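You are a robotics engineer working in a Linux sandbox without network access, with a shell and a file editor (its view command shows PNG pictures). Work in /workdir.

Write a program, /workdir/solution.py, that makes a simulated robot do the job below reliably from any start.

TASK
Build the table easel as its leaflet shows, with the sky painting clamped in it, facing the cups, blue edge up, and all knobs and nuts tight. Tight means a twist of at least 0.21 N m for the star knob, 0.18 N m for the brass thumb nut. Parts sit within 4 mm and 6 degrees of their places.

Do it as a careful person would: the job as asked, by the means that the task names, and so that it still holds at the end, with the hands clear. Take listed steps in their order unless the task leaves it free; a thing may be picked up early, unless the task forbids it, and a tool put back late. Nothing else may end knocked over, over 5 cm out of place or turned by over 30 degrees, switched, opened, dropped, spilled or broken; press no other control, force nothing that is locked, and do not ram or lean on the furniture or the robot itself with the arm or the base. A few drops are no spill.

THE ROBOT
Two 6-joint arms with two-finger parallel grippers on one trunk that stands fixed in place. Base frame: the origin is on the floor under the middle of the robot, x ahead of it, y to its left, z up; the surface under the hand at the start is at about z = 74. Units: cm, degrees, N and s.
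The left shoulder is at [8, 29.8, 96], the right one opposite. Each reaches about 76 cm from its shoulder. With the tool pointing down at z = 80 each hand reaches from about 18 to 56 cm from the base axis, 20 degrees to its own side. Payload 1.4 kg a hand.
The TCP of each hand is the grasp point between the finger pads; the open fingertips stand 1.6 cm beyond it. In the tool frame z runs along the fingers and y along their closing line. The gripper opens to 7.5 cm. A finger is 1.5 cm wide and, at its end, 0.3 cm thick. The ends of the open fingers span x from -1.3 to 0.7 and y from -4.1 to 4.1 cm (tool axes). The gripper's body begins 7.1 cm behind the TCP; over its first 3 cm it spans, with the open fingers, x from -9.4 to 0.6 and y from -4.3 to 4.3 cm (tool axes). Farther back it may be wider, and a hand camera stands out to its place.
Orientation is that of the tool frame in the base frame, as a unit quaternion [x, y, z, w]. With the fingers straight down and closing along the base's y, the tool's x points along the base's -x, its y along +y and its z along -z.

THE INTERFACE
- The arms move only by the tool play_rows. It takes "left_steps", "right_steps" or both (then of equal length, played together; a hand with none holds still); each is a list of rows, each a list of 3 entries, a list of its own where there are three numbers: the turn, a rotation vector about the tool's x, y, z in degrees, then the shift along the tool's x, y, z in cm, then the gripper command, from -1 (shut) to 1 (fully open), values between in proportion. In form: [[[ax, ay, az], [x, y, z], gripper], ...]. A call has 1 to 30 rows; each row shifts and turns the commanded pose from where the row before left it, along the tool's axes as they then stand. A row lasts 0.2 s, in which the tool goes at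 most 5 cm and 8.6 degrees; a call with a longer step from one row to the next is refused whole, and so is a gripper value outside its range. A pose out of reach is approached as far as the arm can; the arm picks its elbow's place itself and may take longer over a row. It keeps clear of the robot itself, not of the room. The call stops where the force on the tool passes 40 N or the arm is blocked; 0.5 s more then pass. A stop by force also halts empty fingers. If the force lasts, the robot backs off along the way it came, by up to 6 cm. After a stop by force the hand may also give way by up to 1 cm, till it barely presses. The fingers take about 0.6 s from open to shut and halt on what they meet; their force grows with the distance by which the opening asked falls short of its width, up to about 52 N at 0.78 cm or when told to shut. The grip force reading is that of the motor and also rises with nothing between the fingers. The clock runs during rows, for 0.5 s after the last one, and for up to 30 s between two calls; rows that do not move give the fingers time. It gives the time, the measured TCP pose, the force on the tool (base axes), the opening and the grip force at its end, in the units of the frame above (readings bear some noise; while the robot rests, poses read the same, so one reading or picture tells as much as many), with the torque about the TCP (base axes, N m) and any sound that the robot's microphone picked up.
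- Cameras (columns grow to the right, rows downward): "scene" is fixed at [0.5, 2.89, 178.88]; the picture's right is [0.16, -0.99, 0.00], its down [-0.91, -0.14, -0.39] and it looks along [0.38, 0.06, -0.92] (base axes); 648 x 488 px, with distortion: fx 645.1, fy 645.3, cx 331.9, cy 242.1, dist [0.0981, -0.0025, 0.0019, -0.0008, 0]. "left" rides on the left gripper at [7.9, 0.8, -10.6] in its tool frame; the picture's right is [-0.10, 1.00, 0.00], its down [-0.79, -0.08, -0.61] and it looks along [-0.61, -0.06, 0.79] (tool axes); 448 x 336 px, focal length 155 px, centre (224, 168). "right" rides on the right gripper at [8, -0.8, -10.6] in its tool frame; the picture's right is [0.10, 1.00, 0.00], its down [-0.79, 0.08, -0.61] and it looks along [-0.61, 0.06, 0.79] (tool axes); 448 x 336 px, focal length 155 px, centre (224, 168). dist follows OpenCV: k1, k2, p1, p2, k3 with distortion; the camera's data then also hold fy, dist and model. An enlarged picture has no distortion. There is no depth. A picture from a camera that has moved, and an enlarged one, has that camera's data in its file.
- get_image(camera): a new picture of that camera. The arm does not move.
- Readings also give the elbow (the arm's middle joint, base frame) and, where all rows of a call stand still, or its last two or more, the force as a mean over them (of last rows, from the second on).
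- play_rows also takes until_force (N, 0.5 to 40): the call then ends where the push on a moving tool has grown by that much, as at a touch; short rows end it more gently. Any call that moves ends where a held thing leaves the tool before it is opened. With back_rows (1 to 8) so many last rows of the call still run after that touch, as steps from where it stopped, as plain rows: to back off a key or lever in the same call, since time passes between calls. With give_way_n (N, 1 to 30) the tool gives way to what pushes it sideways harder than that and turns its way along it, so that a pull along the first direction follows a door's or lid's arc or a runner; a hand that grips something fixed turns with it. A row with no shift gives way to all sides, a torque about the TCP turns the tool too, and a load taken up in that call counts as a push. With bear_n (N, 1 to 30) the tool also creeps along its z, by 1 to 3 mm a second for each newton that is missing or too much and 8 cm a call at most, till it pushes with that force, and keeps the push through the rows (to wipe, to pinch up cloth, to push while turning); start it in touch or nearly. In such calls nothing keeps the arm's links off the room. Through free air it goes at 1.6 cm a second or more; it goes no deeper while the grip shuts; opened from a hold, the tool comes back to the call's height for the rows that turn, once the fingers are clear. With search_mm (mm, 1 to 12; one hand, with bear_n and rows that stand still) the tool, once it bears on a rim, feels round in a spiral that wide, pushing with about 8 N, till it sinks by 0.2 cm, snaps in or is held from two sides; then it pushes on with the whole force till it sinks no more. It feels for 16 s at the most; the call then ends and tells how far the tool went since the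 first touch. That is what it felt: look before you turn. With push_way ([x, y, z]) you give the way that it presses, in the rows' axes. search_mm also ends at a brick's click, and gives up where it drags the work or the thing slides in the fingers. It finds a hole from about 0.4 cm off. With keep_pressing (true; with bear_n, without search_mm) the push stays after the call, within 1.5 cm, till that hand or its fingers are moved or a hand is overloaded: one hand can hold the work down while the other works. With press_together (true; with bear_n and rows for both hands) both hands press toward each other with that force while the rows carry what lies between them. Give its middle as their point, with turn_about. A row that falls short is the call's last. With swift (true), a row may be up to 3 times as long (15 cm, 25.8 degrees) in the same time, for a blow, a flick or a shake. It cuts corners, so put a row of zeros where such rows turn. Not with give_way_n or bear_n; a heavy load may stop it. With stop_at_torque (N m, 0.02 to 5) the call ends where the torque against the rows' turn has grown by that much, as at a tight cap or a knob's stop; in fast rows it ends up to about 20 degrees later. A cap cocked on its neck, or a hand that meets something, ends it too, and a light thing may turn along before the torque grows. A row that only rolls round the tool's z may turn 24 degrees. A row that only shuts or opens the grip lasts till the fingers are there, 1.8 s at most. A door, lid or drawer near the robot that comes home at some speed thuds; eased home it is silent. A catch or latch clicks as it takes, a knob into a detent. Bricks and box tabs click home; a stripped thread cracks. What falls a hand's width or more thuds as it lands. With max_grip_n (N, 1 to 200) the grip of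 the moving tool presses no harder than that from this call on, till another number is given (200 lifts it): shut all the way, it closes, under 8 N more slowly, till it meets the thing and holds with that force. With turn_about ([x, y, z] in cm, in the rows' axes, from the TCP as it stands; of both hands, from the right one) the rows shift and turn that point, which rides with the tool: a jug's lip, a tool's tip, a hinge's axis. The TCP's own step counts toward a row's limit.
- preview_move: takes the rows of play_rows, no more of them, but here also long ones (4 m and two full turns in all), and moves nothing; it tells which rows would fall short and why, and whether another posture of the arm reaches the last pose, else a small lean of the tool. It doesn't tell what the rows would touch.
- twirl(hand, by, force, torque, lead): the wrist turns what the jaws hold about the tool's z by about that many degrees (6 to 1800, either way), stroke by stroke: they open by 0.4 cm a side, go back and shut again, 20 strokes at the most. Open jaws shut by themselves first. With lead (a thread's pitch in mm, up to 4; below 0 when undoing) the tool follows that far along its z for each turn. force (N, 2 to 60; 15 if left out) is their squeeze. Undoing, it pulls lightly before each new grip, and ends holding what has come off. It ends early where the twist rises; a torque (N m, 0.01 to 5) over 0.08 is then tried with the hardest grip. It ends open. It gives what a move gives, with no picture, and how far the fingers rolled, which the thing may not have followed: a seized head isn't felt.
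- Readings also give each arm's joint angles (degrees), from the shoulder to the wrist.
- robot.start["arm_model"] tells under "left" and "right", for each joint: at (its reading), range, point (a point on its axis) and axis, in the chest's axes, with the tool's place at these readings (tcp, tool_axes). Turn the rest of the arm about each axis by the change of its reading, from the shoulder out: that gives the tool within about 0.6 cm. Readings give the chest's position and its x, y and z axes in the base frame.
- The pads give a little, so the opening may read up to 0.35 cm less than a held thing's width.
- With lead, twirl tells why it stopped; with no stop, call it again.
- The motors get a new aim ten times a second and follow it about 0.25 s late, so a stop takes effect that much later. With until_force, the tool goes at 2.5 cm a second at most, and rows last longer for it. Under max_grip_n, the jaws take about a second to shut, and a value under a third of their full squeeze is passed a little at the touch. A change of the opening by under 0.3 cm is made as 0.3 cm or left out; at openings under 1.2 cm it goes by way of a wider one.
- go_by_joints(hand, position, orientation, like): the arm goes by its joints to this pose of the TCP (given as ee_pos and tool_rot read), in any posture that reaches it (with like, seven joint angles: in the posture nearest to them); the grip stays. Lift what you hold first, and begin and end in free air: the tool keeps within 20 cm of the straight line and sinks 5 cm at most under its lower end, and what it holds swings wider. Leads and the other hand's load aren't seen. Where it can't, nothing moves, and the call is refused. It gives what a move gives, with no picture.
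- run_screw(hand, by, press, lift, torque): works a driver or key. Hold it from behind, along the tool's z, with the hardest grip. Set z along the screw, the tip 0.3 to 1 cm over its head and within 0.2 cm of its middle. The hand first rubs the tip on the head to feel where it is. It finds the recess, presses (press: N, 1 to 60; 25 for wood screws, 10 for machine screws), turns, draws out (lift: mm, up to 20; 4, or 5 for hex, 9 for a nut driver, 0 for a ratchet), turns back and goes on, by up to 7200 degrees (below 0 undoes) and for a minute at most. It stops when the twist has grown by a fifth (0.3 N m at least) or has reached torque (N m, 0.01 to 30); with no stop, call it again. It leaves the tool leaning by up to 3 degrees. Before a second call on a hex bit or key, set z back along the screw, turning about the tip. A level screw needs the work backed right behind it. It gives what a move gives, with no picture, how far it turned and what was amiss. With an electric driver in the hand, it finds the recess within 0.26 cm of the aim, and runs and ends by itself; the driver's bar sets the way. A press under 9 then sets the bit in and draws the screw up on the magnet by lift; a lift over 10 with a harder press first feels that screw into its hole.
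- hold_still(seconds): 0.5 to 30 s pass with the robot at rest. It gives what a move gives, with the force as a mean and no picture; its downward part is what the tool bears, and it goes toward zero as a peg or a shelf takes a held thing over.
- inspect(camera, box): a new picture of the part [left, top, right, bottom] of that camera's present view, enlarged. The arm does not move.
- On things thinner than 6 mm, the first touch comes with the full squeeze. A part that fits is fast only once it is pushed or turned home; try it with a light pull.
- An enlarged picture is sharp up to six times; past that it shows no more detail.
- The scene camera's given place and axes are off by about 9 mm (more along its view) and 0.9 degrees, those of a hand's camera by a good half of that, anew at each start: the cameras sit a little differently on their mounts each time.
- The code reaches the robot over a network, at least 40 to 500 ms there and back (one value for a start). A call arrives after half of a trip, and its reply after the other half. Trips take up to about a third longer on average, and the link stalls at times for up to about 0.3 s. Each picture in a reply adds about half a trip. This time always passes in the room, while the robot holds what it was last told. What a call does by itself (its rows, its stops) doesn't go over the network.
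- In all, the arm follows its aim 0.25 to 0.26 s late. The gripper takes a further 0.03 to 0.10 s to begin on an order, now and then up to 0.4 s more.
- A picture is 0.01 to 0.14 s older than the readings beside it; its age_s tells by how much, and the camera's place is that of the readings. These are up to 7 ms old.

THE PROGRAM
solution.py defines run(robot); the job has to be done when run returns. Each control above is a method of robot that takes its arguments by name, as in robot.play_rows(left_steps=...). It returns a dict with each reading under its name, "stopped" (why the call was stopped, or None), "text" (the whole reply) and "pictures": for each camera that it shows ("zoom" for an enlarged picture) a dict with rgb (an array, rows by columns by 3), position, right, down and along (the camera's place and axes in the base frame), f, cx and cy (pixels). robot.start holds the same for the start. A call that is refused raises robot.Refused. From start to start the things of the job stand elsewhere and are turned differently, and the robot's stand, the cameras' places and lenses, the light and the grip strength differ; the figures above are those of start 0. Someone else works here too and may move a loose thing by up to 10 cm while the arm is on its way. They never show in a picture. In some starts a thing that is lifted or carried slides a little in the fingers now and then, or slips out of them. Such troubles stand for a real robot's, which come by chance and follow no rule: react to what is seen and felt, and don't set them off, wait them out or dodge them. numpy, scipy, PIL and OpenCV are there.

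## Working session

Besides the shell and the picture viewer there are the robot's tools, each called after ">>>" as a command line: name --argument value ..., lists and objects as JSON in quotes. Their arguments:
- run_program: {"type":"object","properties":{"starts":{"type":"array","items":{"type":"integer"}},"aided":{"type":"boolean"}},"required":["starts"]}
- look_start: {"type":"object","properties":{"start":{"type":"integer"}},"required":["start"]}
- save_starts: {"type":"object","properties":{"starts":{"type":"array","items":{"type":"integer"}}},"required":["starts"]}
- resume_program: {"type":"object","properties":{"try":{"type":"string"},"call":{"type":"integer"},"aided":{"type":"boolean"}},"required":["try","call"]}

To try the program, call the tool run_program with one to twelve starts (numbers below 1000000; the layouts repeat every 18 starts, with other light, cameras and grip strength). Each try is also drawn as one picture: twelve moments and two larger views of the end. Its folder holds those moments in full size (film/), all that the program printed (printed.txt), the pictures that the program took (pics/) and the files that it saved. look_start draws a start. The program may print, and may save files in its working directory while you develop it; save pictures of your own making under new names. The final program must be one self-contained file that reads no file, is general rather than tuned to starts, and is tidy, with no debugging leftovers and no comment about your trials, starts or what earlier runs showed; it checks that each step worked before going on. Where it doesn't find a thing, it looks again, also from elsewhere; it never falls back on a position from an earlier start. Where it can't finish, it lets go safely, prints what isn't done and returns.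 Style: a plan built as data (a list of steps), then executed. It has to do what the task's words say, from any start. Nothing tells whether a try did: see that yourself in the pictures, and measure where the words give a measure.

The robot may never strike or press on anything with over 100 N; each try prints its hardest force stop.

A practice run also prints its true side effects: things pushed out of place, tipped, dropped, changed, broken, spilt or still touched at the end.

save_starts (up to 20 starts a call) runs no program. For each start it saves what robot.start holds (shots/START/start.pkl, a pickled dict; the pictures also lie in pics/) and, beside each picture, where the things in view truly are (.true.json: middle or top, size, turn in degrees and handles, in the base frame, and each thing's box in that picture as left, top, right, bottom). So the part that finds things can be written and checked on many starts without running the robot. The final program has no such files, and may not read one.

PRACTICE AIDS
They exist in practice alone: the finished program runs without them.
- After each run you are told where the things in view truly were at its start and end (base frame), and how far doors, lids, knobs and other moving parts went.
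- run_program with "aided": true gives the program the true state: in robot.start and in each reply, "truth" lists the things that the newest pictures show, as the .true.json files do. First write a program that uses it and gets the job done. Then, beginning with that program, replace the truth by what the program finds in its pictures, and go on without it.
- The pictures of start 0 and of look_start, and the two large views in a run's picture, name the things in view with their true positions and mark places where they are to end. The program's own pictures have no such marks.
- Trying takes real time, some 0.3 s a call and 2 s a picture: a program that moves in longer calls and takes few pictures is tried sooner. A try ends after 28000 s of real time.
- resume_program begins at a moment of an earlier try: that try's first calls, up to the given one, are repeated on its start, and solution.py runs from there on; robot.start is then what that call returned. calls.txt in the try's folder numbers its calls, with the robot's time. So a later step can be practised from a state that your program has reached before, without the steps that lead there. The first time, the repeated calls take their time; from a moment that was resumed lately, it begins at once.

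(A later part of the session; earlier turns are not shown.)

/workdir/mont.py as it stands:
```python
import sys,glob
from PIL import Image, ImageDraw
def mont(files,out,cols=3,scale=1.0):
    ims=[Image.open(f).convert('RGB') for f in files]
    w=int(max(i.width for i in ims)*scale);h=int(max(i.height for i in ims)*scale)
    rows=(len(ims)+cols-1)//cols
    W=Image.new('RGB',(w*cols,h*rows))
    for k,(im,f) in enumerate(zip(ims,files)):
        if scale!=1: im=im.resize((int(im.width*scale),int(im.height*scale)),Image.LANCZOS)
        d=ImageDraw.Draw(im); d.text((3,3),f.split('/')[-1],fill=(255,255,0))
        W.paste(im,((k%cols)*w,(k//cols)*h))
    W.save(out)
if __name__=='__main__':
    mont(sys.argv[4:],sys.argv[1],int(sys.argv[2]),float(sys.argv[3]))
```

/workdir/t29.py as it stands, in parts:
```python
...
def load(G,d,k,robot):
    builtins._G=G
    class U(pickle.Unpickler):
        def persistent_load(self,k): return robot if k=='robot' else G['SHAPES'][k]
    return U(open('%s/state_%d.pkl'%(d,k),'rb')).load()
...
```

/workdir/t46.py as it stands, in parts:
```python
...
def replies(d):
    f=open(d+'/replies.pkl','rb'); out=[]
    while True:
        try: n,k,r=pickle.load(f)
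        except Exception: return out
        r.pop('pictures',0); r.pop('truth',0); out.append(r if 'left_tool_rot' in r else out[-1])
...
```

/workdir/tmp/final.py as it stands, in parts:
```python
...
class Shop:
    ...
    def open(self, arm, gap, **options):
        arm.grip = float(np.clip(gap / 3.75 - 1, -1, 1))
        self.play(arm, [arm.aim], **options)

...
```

```bash
cd /workdir && grep -v "study\|  play\|align\|turned\| seen \| place " runs/047_start222/log.txt | awk '/STEP 6 /,0' | cut -c1-170 | head -120
```

```text
 735 #371 STEP 6 gather  cpu 77 real 850
 735 #371 touch clamp right [62.03 -3.65 77.34] [-104.5  104.5  -11.3] [[-0.0, 0.0, 0.0], [-4.5, 0.0, 0.0]]
 776 #393 again clamp 1.14 [55.79 -3.98 74.  ] [  0.    0.  -88.9] [55.19 -3.93 74.  ] [  0.    0.  -87.6]
 776 #393 STEP 7 face_easel  cpu 83 real 883
 776 #393 shift base left 0 [36. 12. 74.] [  0.   0. -50.]
 828 #403 lifted [0.   0.02 0.07] [ 0.1 -0.2 -0. ]
 846 #413 STEP 8 gather  cpu 148 real 1072
 846 #413 STEP 9 lay_ready  cpu 149 real 1073
 846 #413 relay peg inf 9.3
 846 #413 shift peg left 1 [30. -3. 74.] [ 0.  0. 45.]
 869 #424 TROUBLE lay_ready the peg is not where it was 
 880 #434 again peg 0.66 [61.62 12.9  74.7 ] [ -29.2  110.6 -110.6] [61.92 13.81 74.  ] [0. 0. 0.]
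 889 #436 again peg 0.65 [64.34  8.8  74.7 ] [-88.2 -21.   21. ] [61.92 13.81 74.  ] [0. 0. 0.]
 895 #438 again peg 0.66 [61.62 12.89 74.7 ] [ -29.3  110.6 -110.6] [61.92 13.81 74.  ] [0. 0. 0.]
 900 #440 again peg 0.67 [61.62 12.89 74.7 ] [ -29.2  110.6 -110.6] [61.92 13.81 74.  ] [0. 0. 0.]
 906 #442 again peg 0.67 [61.62 12.89 74.7 ] [ -29.3  110.6 -110.6] [61.92 13.81 74.  ] [0. 0. 0.]
 912 #444 again peg 0.68 [61.62 12.89 74.7 ] [ -29.3  110.6 -110.6] [61.92 13.81 74.  ] [0. 0. 0.]
 924 #447 again peg 0.68 [61.62 12.89 74.7 ] [ -29.3  110.6 -110.6] [61.92 13.81 74.  ] [0. 0. 0.]
 930 #449 again peg 0.68 [61.62 12.89 74.7 ] [ -29.3  110.6 -110.6] [61.92 13.81 74.  ] [0. 0. 0.]
 935 #451 again peg 0.69 [61.62 12.89 74.7 ] [ -29.3  110.6 -110.6] [61.92 13.81 74.  ] [0. 0. 0.]
 941 #453 again peg 0.68 [61.62 12.89 74.7 ] [ -29.3  110.6 -110.6] [61.92 13.81 74.  ] [0. 0. 0.]
 948 #455 again peg 0.68 [61.62 12.89 74.7 ] [ -29.3  110.6 -110.6] [61.92 13.81 74.  ] [0. 0. 0.]
 956 #462 again peg 0.76 [61.73 12.95 74.7 ] [ -29.8  110.3 -110.3] [61.92 13.81 74.  ] [0. 0. 0.]
 956 #462 relay peg inf inf
 956 #462 shift nut left 1 [45. 18. 74.] [  0.   0. -75.]
 993 #477 lifted [0.02 0.01 0.12] [-0.2 -1.4  0. ]
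1008 #486 relay peg inf inf
1008 #486 sweep peg left 14 [58.67  8.61 74.3 ] [ 0.  0. 30.] [-2.7  4.7  0. ]
1028 #496 lifted [-0.    0.02  0.08] [0.1 0.3 0.2]
1058 #513 seek rail 0.5 0.9358974358974359
1122 #544 again peg 0.74 [61.71 13.16 74.7 ] [ -30.5  109.7 -109.7] [59.65 17.38 74.7 ] [ -28.7  111.  -111. ]
1128 #546 again peg 0.69 [61.84 13.22 74.7 ] [ -29.3  110.6 -110.6] [59.65 17.38 74.7 ] [ -28.7  111.  -111. ]
1133 #548 again peg 0.78 [61.9  13.25 74.7 ] [ -28.5  111.1 -111.1] [59.65 17.38 74.7 ] [ -28.7  111.  -111. ]
1139 #550 again peg 0.78 [61.9  13.25 74.7 ] [ -28.5  111.1 -111.1] [59.65 17.38 74.7 ] [ -28.7  111.  -111. ]
1145 #552 again peg 0.73 [61.7  13.16 74.7 ] [ -30.5  109.7 -109.7] [59.65 17.38 74.7 ] [ -28.7  111.  -111. ]
1157 #555 again peg 0.73 [61.7  13.16 74.7 ] [ -30.5  109.8 -109.8] [59.65 17.38 74.7 ] [ -28.7  111.  -111. ]
1163 #557 again peg 0.73 [61.7  13.16 74.7 ] [ -30.5  109.8 -109.8] [59.65 17.38 74.7 ] [ -28.7  111.  -111. ]
1168 #559 again peg 0.74 [61.7  13.16 74.7 ] [ -30.5  109.8 -109.8] [59.65 17.38 74.7 ] [ -28.7  111.  -111. ]
1174 #561 again peg 0.74 [61.7  13.16 74.7 ] [ -30.5  109.8 -109.8] [59.65 17.38 74.7 ] [ -28.7  111.  -111. ]
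1180 #563 again peg 0.8 [61.89 13.25 74.7 ] [ -28.7  111.  -111. ] [59.65 17.38 74.7 ] [ -28.7  111.  -111. ]
1180 #563 relay peg inf inf
1180 #563 sweep peg left 14 [58.54  8.66 74.3 ] [ 0.  0. 30.] [-2.7  4.7  0. ]
1214 #576 lifted [ 0.07 -0.01  0.08] [ 0.   0.5 -0.1]
1303 #621 again peg 0.67 [62.04 13.32 74.7 ] [ -29.4  110.5 -110.5] [59.49 17.41 74.7 ] [ -28.7  111.  -111. ]
1310 #623 again peg 0.68 [62.04 13.32 74.7 ] [ -29.5  110.5 -110.5] [59.49 17.41 74.7 ] [ -28.7  111.  -111. ]
1322 #626 again peg 0.68 [62.04 13.32 74.7 ] [ -29.5  110.5 -110.5] [59.49 17.41 74.7 ] [ -28.7  111.  -111. ]
1327 #628 again peg 0.67 [62.03 13.32 74.7 ] [ -29.5  110.5 -110.5] [59.49 17.41 74.7 ] [ -28.7  111.  -111. ]
1333 #630 again peg 0.69 [62.03 13.32 74.7 ] [ -29.5  110.5 -110.5] [59.49 17.41 74.7 ] [ -28.7  111.  -111. ]
1338 #632 again peg 0.68 [62.04 13.32 74.7 ] [ -29.5  110.5 -110.5] [59.49 17.41 74.7 ] [ -28.7  111.  -111. ]
1345 #634 again peg 0.69 [62.04 13.32 74.7 ] [ -29.5  110.5 -110.5] [59.49 17.41 74.7 ] [ -28.7  111.  -111. ]
1354 #641 again peg 0.69 [62.05 13.31 74.7 ] [ -29.3  110.6 -110.6] [59.49 17.41 74.7 ] [ -28.7  111.  -111. ]
1354 #641 relay ledge inf 6.7
1354 #641 shift ledge left 12 [54. 39. 74.] [  0.   0. -60.]
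1366 #644 seek ledge 0.3626373626373626 0.8837837837837837
1381 #651 lifted [ 0.02  0.06 -0.04] [ 0.4  0.  -0.1]
1397 #658 relay clamp inf inf
1397 #658 STEP 10 mount right upright cpu 261 real 1736
1397 #658 choose upright 2.6 left 1
1420 #668 lifted [-0.02 -0.07 -0.09] [-0.3 -0.1  0.8]
1427 #669 watch 1.54 [51.56 -3.53 93.77] [-74.  128.2  23.3] [  3.71 -24.92  18.06]
1433 #674 seek upright 0.4214876033057851 0.8211382113821138
1451 #684 entry [-0.17 -0.07] 2.8 2.938872488541122 [0.11 0.08 2.94] [ 0.4 -0.2  0.1]
1457 #688 down 1.8 [ 0.05 -0.1   1.93] [-0.1 -0.1 -0.3]
1462 #695 seated right upright [-0.02  0.01  0.02] [-0.2 -0.1 -0.1] 0.8821917808219178 0.6486486486486487 [([36.2, 11.8, 77.5], -51.0, 0), ([37.3, 28.6, 74.9], -91.0, 90)
1462 #696 hole (np.float64(0.9411764705882353), 17)
1462 #696 STEP 11 mount left upright cpu 267 real 1817
1462 #696 choose upright 3.4 left 5
1494 #708 TROUBLE mount the upright is not where it was 
1499 #717 again upright 1.13 [24.03 28.68 74.9 ] [-69.3  69.2 -69.2] [23.92 28.88 74.9 ] [-69.1  69.6 -69.6]
1499 #717 choose upright 3.4 left 5
1525 #728 lifted [-0.03 -0.04  0.09] [0.4 0.  1. ]
1534 #730 watch 1.53 [49.65 -2.41 94.15] [-82.5 107.5  38.5] [ 11.03 -33.07  15.13]
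1558 #745 entry [-0.16 -0.09] 2.8 2.831685008215871 [0.01 0.29 2.83] [ 0.6 -0.2  0.4]
1564 #749 down 1.8 [-0.1  -0.03  1.72] [-0.5  0.3 -0. ]
1568 #756 seated left upright [-0.03 -0.02  0.01] [ 0.1 -0.2 -0.6] 0.921760391198044 0.71875 [([36.1, 11.8, 77.5], -51.0, 0), ([35.9, 17.9, 89.1], -50.0, 0), ([42.2, 10.2
1568 #757 hole (np.float64(0.9411764705882353), 17)
1568 #757 STEP 12 mount right peg cpu 275 real 1938
1568 #757 choose peg 3.7 left 0
1600 #772 lifted [0.04 0.01 0.2 ] [ 0.2 -0.9  0. ]
1614 #774 watch 1.06 [49.48  4.59 89.01] [-74.  128.2  23.3] [  2.39 -16.08  11.65]
1642 #791 entry [0. 0.] 1.8 1.686397035112715 [-0.02  0.04  1.69] [-0.2 -0.5  0.1]
1648 #795 down 0.58 [ 0.01 -0.02  0.58] [-0.1 -0.1  0.3]
1655 #799 down -0.2 [-0.04 -0.11 -0.07] [-0.2  0.3  0. ]
1659 #807 seated right peg [0.   0.   0.03] [ 1.  -0.7 90. ] 0.7361111111111112 0.7361111111111112 [([36.1, 11.8, 77.5], -51.0, 0), ([41.7, 9.7, 81.2], 127.0, 91), ([63.9
1659 #807 STEP 13 mount left peg cpu 283 real 2058
1659 #807 shift clamp right 19 [ 57. -24.  74.] [  -0.   -0. -120.]
1679 #812 seek upright 0.5555555555555556 0.5555555555555556
1701 #822 seek upright 0.5833333333333334 0.5833333333333334
1701 #822 lifted [-0.1  -0.03 -0.02] [-0.2 -0.2  0.1]
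1714 #829 sweep peg right 7 [59.56  8.73 74.3 ] [ 0.  0. 35.] [-3.1  4.4  0. ]
1740 #841 lifted [0.   0.01 0.04] [-0.   0.1 -0. ]
1763 #854 seek peg 0.5454545454545454 0.6666666666666666
1805 #868 seek rail 0.48 0.927710843373494
1805 #868 seek upright 0.6 0.6
1858 #902 again peg 0.78 [62.18 13.43 74.7 ] [ -26.7  112.4 -112.4] [59.44 17.64 74.7 ] [ -28.6  111.1 -111.1]
1858 #902 sweep peg right 7 [59.24  8.56 74.3 ] [ 0.  0. 35.] [-3.1  4.4  0. ]
1885 #912 seek upright 0.6486486486486487 0.6486486486486487
1885 #912 lifted [0.15 0.   0.05] [-0.1  0.2  0.1]
1988 #966 again peg 0.67 [62.32 13.5  74.7 ] [ -23.3  114.7 -114.7] [59.29 17.43 74.7 ] [ -25.4  113.3 -113.3]
1988 #966 sweep peg right 7 [59.38  8.64 74.3 ] [ 0.  0. 35.] [-3.1  4.4  0. ]
2016 #976 lifted [0.07 0.02 0.  ] [-0.   0.1 -0.2]
2018 #977 TROUBLE mount the rail is not where it was 
2026 #986 again rail 1.0 [ 17.68 -22.37  74.  ] [ 0.   0.  81.4] [ 23.2  -17.17  74.17] [-0.8  1.4 85.7]
2026 #986 TROUBLE mount no hand can bring the peg to its seat 
2073 #1007 TROUBLE mount no hand can bring the peg to its seat 
2073 #1007 TROUBLE mount no hand can bring the peg to its seat 
2073 #1007 TROUBLE mount no hand can bring the peg to its seat 
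2123 #1028 TROUBLE mount no hand can bring the peg to its seat 
2123 #1028 TROUBLE mount no hand can bring the peg to its seat 
2123 #1028 TROUBLE mount no hand can bring the peg to its seat 
2123 #1028 END cpu 353 real 2567
```

```bash
cd /workdir && cat src/c_parts.py && sed -n 1,60p src/e_arm.py
```

```text
# Each part's origin is the middle of its underside, x runs along it and its front is -y.
BOARD, BEAM, SOCKET = 2.0, 3.6, 3.6
STUD_X, STUD_Y, STUD_TOP = 10.0, 3.75, 7.0
POST_X, POST_TOP, POST_TIP, CROSS_HOLE = 5.0, 23.8, 26.2, 5.2
PEG_SHANK, PEG_LENGTH = 2.6, 4.9
WELL_X, WELL_Y, WELL_DEPTH = 7.0, -4.0, 1.0
LEDGE, LEDGE_Y, CLAMP_Y = 2.2, 1.1, 1.0


def part_shapes():
    base = Shape().block(both(12.5), both(7.25), (0.05, BOARD - 0.03))
    beam = Shape().block(both(12), both(2), (0, BEAM))
    ledge = Shape().bar(both(10.5), [(2.8, 0), (2.8, LEDGE), (-1.8, LEDGE), (-1.8, 3.97), (-2.8, 3.97), (-2.8, 0)])
    ledge.box(both(10.5), both(2.8), (0, LEDGE)).box(both(10.5), (-2.8, -1.8), (0, 3.97))
    clamp = Shape().bar(both(7.5), [(2.9, 0), (2.9, 2.3), (-2.9, 2.3), (-2.9, 0), (-2.25, 0), (-2.25, 0.7), (2.25, 0.7), (2.25, 0)])
    clamp.box(both(7.5), both(2.9), (0.7, 2.3)).box(both(7.5), (-2.9, -2.25), (0, 0.7)).box(both(7.5), (2.25, 2.9), (0, 0.7))
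    rail = Shape().block(both(6.8), both(1.2), (0, 1.2))
    post = Shape().block(both(0.9), both(0.9), (0.23, 22.9)).frame(both(0.6), both(0.6), POST_TOP).frame(both(0.76), both(0.76), 0)
    for taper in (((0.9, 0.23), (0.76, 0)), ((0.9, 22.9), (0.6, POST_TOP))):
        post.solid([(a * w, b * w, z) for a in (-1, 1) for b in (-1, 1) for w, z in taper])
    post.barrel(0, 0, (POST_TOP, POST_TIP - 0.1), 0.3).ring((0, 0, POST_TIP - 0.1), 0.28)
    for k in (-1, 1):
        base.barrel(k * STUD_X, STUD_Y, (BOARD, STUD_TOP - 0.15), 0.39).ring((k * STUD_X, STUD_Y, STUD_TOP - 0.15), 0.37)
        base.ring((k * WELL_X, WELL_Y, BOARD - 0.03), 2.12)
        beam.ring((k * STUD_X, 0, BEAM), 0.5).frame(both(0.93, k * POST_X), both(0.93), BEAM)
        ledge.frame(both(0.93, k * POST_X), both(0.93, LEDGE_Y), LEDGE)
        clamp.frame(both(0.93, k * POST_X), both(0.93, CLAMP_Y), 2.3)
        rail.ring((k * POST_X, 0, 1.2), 0.56)
        post.ring((0, k * 0.9, CROSS_HOLE), 0.41, X, Z)
        for j in (-1, 1):
            post.line((k * 0.9, j * 0.9, 22.9), (k * 0.6, j * 0.6, POST_TOP))
    peg = Shape().barrel(0, 0, (0, 0.25), 0.27, 0.39).barrel(0, 0, (0.25, PEG_SHANK), 0.39).ring((0, 0, 0.01), 0.27)
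    peg.barrel(0, 0, (PEG_SHANK, PEG_LENGTH - 0.05), 0.7).ring((0, 0, PEG_SHANK), 0.7).ring((0, 0, PEG_LENGTH - 0.04), 0.66)
    cup = Shape().barrel(0, 0, (0, 3.3), 2.04, 2.07).ring((0, 0, 3.36), 2.17).ring((0, 0, 0.03), 2.04)
    nut = Shape().barrel(0, 0, (0.6, 1.4), 1.28).barrel(0, 0, (0, 0.6), 0.73)
    nut.ring((0, 0, 0.6), 1.28).ring((0, 0, 1.4), 1.28).ring((0, 0, 1.5), 0.31)
    knob = Shape().barrel(0, 0, (0.48, 1.45), 1.5).barrel(0, 0, (0, 0.48), 0.8)
    knob.ring((0, 0, 0.48), 1.5).ring((0, 0, 1.5), 1.47).ring((0, 0, 1.5), 0.4)
    painting = Shape().block(both(8.97), both(0.89), (0, 12.97))
    return {"base": base, "beam": beam, "knob": knob, "upright": post, "peg": peg, "ledge": ledge,
            "painting": painting, "clamp": clamp, "rail": rail, "nut": nut, "cup": cup}


SHAPES = part_shapes()
HOLDER_FLOOR = 0.8
HOLDER = Shape().box(both(4), both(3.2), (-HOLDER_FLOOR, 0)).box(both(4), both(2), (0, 2.5))
CROSS_RINGS = Shape().ring((0, -0.9, CROSS_HOLE), 0.41, X, Z).ring((0, 0.9, CROSS_HOLE), 0.41, X, Z)
CROSS_RINGS.box(both(0.4), both(0.4), both(0.4, CROSS_HOLE))


def finger_shape(way):
    """One finger in the tool's axes, its pad at y = 0."""
    def piece(*corners):
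        return shape.solid([(x, way * y, z) for x, ys, z in corners for y in ys])

    shape = Shape()
    shape.line(*[(x, way * y, z) for x, y, z in ((0.74, 2.28, -5.0), (0.72, 0.75, -1.29), (0.7, 0.27, 1.46), (0.62, 0.04, 1.55),
                                                 (-0.34, 0, 1.36), (-1.59, 0.01, 0.08), (-4.66, 0.21, -3.3))])
    piece((0.7, (0, 0.28), 1.55), (-0.35, (0, 0.25), 1.4), (0.72, (0, 0.75), -1.3), (-2.85, (0.1, 0.6), -1.3))
    piece((0.72, (0, 0.75), -1.3), (-2.85, (0.1, 0.6), -1.3), (0.74, (0.2, 2.2), -4.6), (-6.2, (0.2, 2.0), -4.6))
    piece((0.75, (0.2, 2.7), -4.6), (-9.5, (0.2, 2.7), -4.6), (0.75, (-0.5, 2.7), -7.1), (-9.5, (-0.5, 2.7), -7.1))
    return shape


def hand_shape():
    hand = Shape().box((-9.4, 0.75), both(4.3), (-9.0, -5.7)).box((-9.4, -6.8), both(1.7), (-11.6, -9.0))
    return hand.cylinder(-HAND[0], 0, (-19.5, -9.0), (3.1, 3.1), 10)


def lens_shape(mount):
    """The hand's camera and its boom, in the tool's axes."""
    cube = apply(mount, list(itertools.product(both(1.3), both(1.3), (-2.8, -0.3))))
    return Shape().solid(cube).solid([apply(mount, (0, 0, -1.6)) * (k, k, 1) + (0, y, z) for k in (0, 1)
                                      for y in both(0.7) for z in both(0.7)])


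FINGERS = {way: finger_shape(way) for way in (-1, 1)}
HAND_SHAPE = hand_shape()
LIMBS = [Shape().cylinder(0, 0, (-14, -2.6), (5, 5), 8).cylinder(0, 0, (-2.6, 4.5), (6.6, 6.6), 12),
         Shape().box(both(3), both(3.2), (0, 20)).box(both(3.8), both(4.2), (18, 30.2)),
         Shape().box((-3.5, 6), both(4.2), (-3.5, 9.5)).box((5, 24.5), both(3), (3, 9)),
         Shape().box((-3, 6), both(3.8), (-3.2, 3.2)).box((3, 10.3), both(3.2), (-10.6, -2)),
         Shape().box(both(3.2), both(3.2), (-3, 3))]
FRONT = 16.25
STAND = Shape().box((-14, FRONT), both(43.3), (79.5, 85.8)).cylinder(-4.4, 0.6, (83, 150), (4.5, 4.5), 8)
STAND.line((FRONT, -43, 79.5), (FRONT, 43, 79.5)).line((8, -43.3, 85.8), (FRONT, -43.3, 85.8), (FRONT, 43.3, 85.8), (8, 43.3, 85.8))


# ---------------------------------------------------------------- an arm as it truly stands

JOINT_AXES = (2, 1, 1, 1, 0, 2)
WEIGHTS = ((1, (0, 0, 15), 1.3), (2, (14, 0, 5), 1.0), (3, (4, 0, -4), 0.5), (6, (-4, 0, -9), 0.8))
ERRORS, PASSING = 28, slice(22, 28)
FINGER_CLOUDS = {way: FINGERS[way].cloud(0.8) for way in FINGERS}
LIMB_CLOUDS = {2: LIMBS[2].cloud(3.0), 3: LIMBS[3].cloud(2.2)}


def joint_rates(F):
    """How each joint turns and shifts the tool, in columns."""
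    axes = np.array([frame[:3, k] for frame, k in zip(F, JOINT_AXES)])
    return np.r_[axes.T, np.cross(axes, [F[6][:3, 3] - frame[:3, 3] for frame in F[:6]]).T]


# The joints' zeros are off, most so at the wrist, but the tool's place reads about right when it hangs straight ahead.
ZEROS = np.radians([1.0, 1.0, 1.0, 2.8, 2.0, 1.7])
AHEAD = joint_rates(links("left", inverse("left", tool_at((33, 29.8, 88))))) * np.repeat([0, 1], 3)[:, None]


def error_terms(F):
    """How the tool is turned and shifted from its reading by one standard deviation of each of the arm's errors.

    They are: the joints' zeros, their sag, the hand's seat, the stand's, and a rest that passes as the arm moves."""
    J = joint_rates(F)
    centres = np.array([apply(F[i], c) for i, c, _ in WEIGHTS])
    borne = np.triu(np.ones((4, 4))) * [mass for *_, mass in WEIGHTS]
    arms = borne @ centres - borne.sum(1)[:, None] * [frame[:3, 3] for frame in F[1:5]]
    torques = 0.098 * (arms[:, 0] * J[1, 1:5] - arms[:, 1] * J[0, 1:5])
    return np.hstack([(J - AHEAD) * ZEROS, J[:, 1:5] * torques * np.radians([0.3, 0.3, 1, 1]),
                      np.kron(np.diag([math.radians(1.5), 0.35]), F[6][:3, :3]), play(1.0, 0.35), play(0.25, 0.12)])


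class Arm:
    """One arm: its readings, what is known of their errors, and its bodies."""

    def __init__(self, side, mount):
        self.side, self.mount, self.errors = side, mount, np.zeros(ERRORS)
        self.reading, self.aim, self.gap, self.grip = np.eye(4), np.eye(4), 7.5, 1.0
        self.load, self.grasp, self.taken_by, self.watching, self.travelled = None, None, None, False, False
        self.tool = Body("tool", None, np.eye(4))
        self.camera = Body("camera", None, mount, self.tool)
        self.fingers = [Body("robot", FINGERS[way], np.eye(4), self.tool) for way in (-1, 1)]
        self.hand = [Body("robot", HAND_SHAPE, np.eye(4), self.tool), Body("lens", lens_shape(mount), np.eye(4), self.tool)]
        self.limbs = [Body("robot", shape, np.eye(4)) for shape in LIMBS]
        self.hand_cloud = np.vstack([body.shape.cloud(1.3) for body in self.hand])

    @property
    def q(self):
        return inverse(self.side, self.reading)

    def bodies(self):
        return self.fingers + self.hand + self.limbs

    def tool_of(self, F):
        return nudged(F[6], F[6][:3, 3], error_terms(F) @ self.errors)

    def update(self):
```

```bash
cd /workdir && grep study runs/047_start223/log.txt | sed -n '1,200p' | awk '{print $1,$2,$4}' | tail -32 | head -12; ls runs/047_start223/film | head -20
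```

```text
80 #28 72
80 #28 73
80 #28 74
80 #28 75
80 #28 76
80 #28 77
80 #28 78
80 #28 79
122 #32 80
122 #34 81
122 #34 82
122 #36 83
00_0s.png
01_33s.png
02_48s.png
03_62s.png
04_80s.png
05_122s.png
06_145s.png
07_170s.png
08_193s.png
09_224s.png
10_250s.png
11_275s.png
```

```bash
cd /workdir && python mont.py tmp/m.jpg 2 1.0 runs/047_start223/film/05_122s.png runs/047_start223/film/06_145s.png runs/047_start223/v082.jpg runs/047_start223/v085.jpg; grep -n "TOOL\|def tool_at" -A8 src/a_geom.py | head -40
```

```text
93:def tool_at(p, yaw=0.0, pitch=0.0, sway=0.0):
94-    """The tool at p, turned by yaw about the vertical, its fingers swung forward by pitch and sideways by sway."""
95-    return shift(*p) @ turn(Z, yaw) @ turn(X, sway) @ turn(Y, -pitch) @ DOWN
96-
97-
98-# ---------------------------------------------------------------- the arm's kinematics
99-
100-SIDE = {"left": 1.0, "right": -1.0}
101-CHEST = np.array([0.0, 0.0, 96.0])
```

View /workdir/tmp/m.jpg

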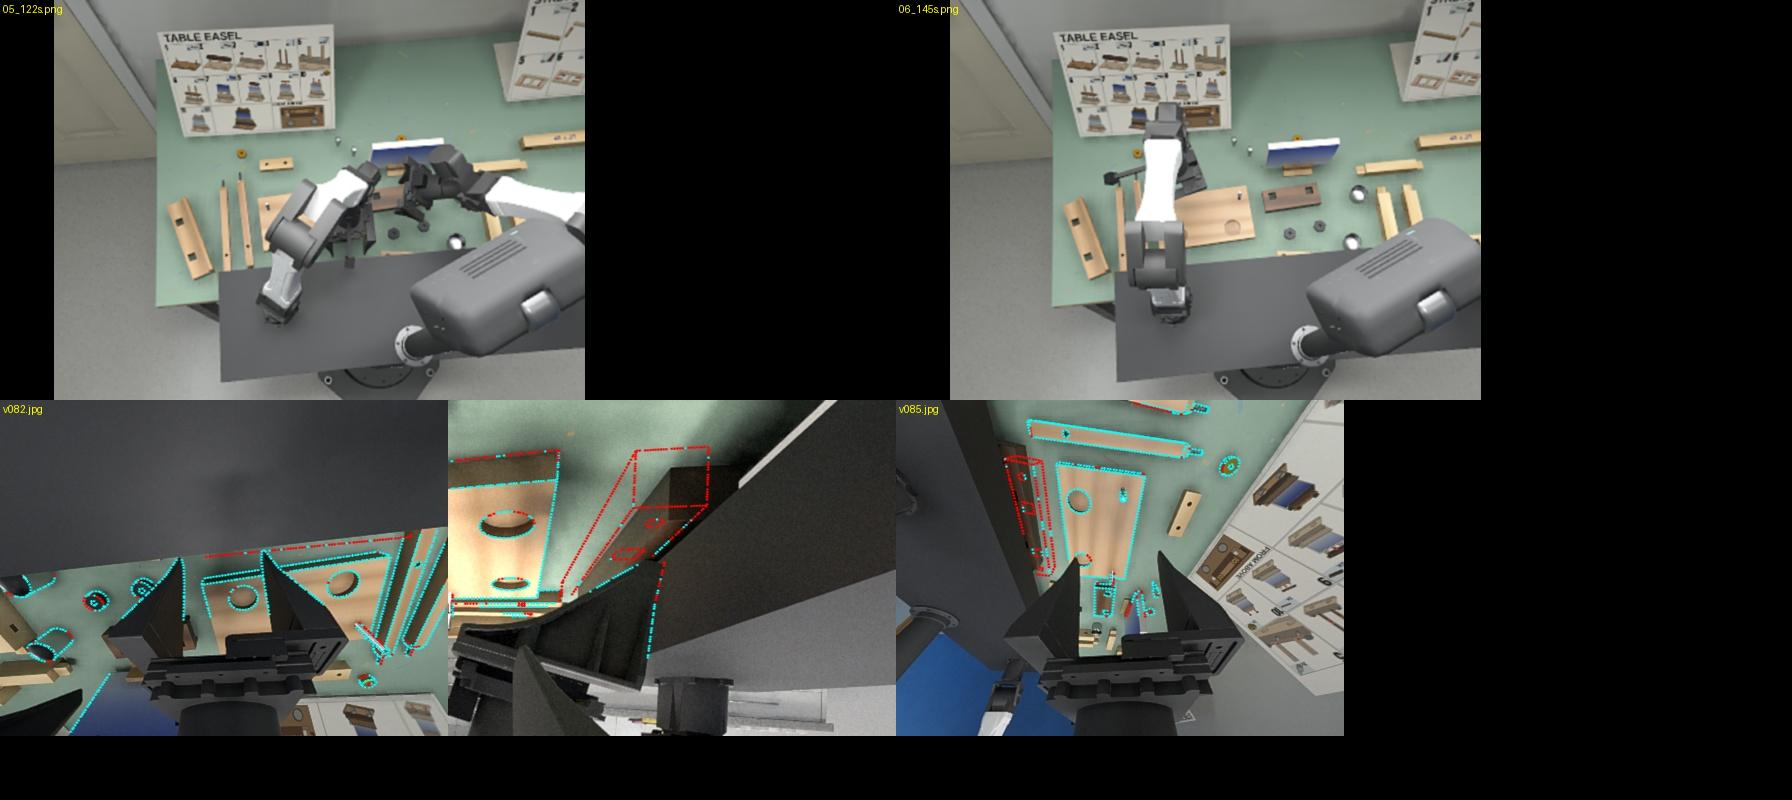

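```bash
cd /workdir && cat > t68.py <<'E'
"""true moves of resting parts that no hand was near"""
import pickle, sys, glob, numpy as np
for d in sorted(sum([glob.glob('runs/%s*'%r) for r in sys.argv[1:]],[])):
    try: f=open(d+'/replies.pkl','rb')
    except OSError: continue
    n=-1; last={}; out=[]; near={}
    while True:
        try: name,k,r=pickle.load(f)
        except Exception: break
        n+=1
        if 'left_ee_pos' in r: H=np.array([r['left_ee_pos'],r['right_ee_pos']])
        for key,items in last.items():
            for it in items: it[1]=min(it[1],np.linalg.norm(H-it[0],axis=1).min())
        by={}
        for t in r.get('truth',[]): by.setdefault(t['name'],[]).append(t)
        for nm,ts in by.items():
            items=last.setdefault(nm,[]); N=2 if nm in('star knob','brass thumb nut','ledge peg','dipper cup','easel upright') else 1
            used=set(); new=[]
            for t in ts:
                c=np.array(t['centre']); m=[i for i,it in enumerate(items) if np.linalg.norm(it[0]-c)<1.0 and i not in used]
                if m: used.add(m[0]); items[m[0]][:]=[c,99 if 0 else np.linalg.norm(H-c,axis=1).min(),t]
                else: new.append(t)
            for t in new:
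                c=np.array(t['centre'])
                if len(items)<N: items.append([c,99,t]); used.add(len(items)-1); continue
                i=min((i for i in range(N) if i not in used),key=lambda i:np.linalg.norm(items[i][0]-c)); used.add(i); o=items[i]
                if o[0][2]<82 and abs(c[2]-o[0][2])<(2 if 'peg' in nm else 0.3) and o[2]['tilt'] in(0,90) and c[2]<o[0][2]+.2 and np.linalg.norm((c-o[0])[:2])>1.5 and nm not in('easel base',) and (o[0][2]<76.5 or 'paint' in nm) and 'upr' not in nm or nm=='easel base' and np.linalg.norm(c-o[0])>2.5 and abs(c[2]-77.5)<.1 and abs(o[0][2]-77.5)<.1 or 'upr' in nm and c[2]<75.2 and o[0][2]<75.2:
                    out.append('#%d %s %s -> %s (%.1f) yaw %d->%d tilt %d->%d near %.1f'%(n,nm.split()[-1],o[0][:2],c[:2],np.linalg.norm((c-o[0])[:2]),o[2]['yaw'],t['yaw'],o[2]['tilt'],t['tilt'],o[1]))
                items[i]=[c,np.linalg.norm(H-c,axis=1).min(),t]
    print(d[5:],n,*['\n     '+x for x in out])
E
python t68.py 04[0-7] 2>&1 | cut -c1-140
```

```text
040_start110 436
040_start112 373
040_start114 124
040_start118 439
041_start126 128
041_start127 708 
     #32 beam [53.  10.1] -> [56.4 12.6] (4.2) yaw -95->-96 tilt 0->0 near 6.1
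041_start129 1284 
     #244 knob [72.3 -5.6] -> [64.9  2. ] (10.6) yaw 130->119 tilt 0->0 near 11.4 
     #371 base [43.8 15.1] -> [46.6 16.4] (3.1) yaw -91->-105 tilt 0->0 near 11.2 
     #402 nut [72.3  2.1] -> [73.4 -4.4] (6.6) yaw -176->174 tilt 0->0 near 10.4 
     #447 rail [ 71.5 -10.1] -> [64.2 -2.2] (10.8) yaw -135->-136 tilt 0->0 near 5.5 
     #447 nut [73.3 -4.4] -> [66.  3.] (10.4) yaw 175->179 tilt 0->0 near 11.2
041_start131 1316 
     #32 beam [27.   7.3] -> [25.4  4.7] (3.1) yaw -86->-87 tilt 0->0 near 5.9 
     #425 upright [24.5 -4.2] -> [23.9 -3.4] (1.0) yaw 165->161 tilt 90->90 near 3.7
041_start132 1550 
     #366 clamp [59.1 -4.1] -> [56.5 -4.1] (2.6) yaw -88->-88 tilt 0->0 near 1.7
041_start133 1405 
     #335 rail [17.8 -3.4] -> [20.9 -2.6] (3.2) yaw -98->-100 tilt 0->0 near 2.3
Traceback (most recent call last):
  File "/workdir/t68.py", line 26, in <module>
    i=min((i for i in range(N) if i not in used),key=lambda i:np.linalg.norm(items[i][0]-c)); used.add(i); o=items[i]
ValueError: min() iterable argument is empty
```

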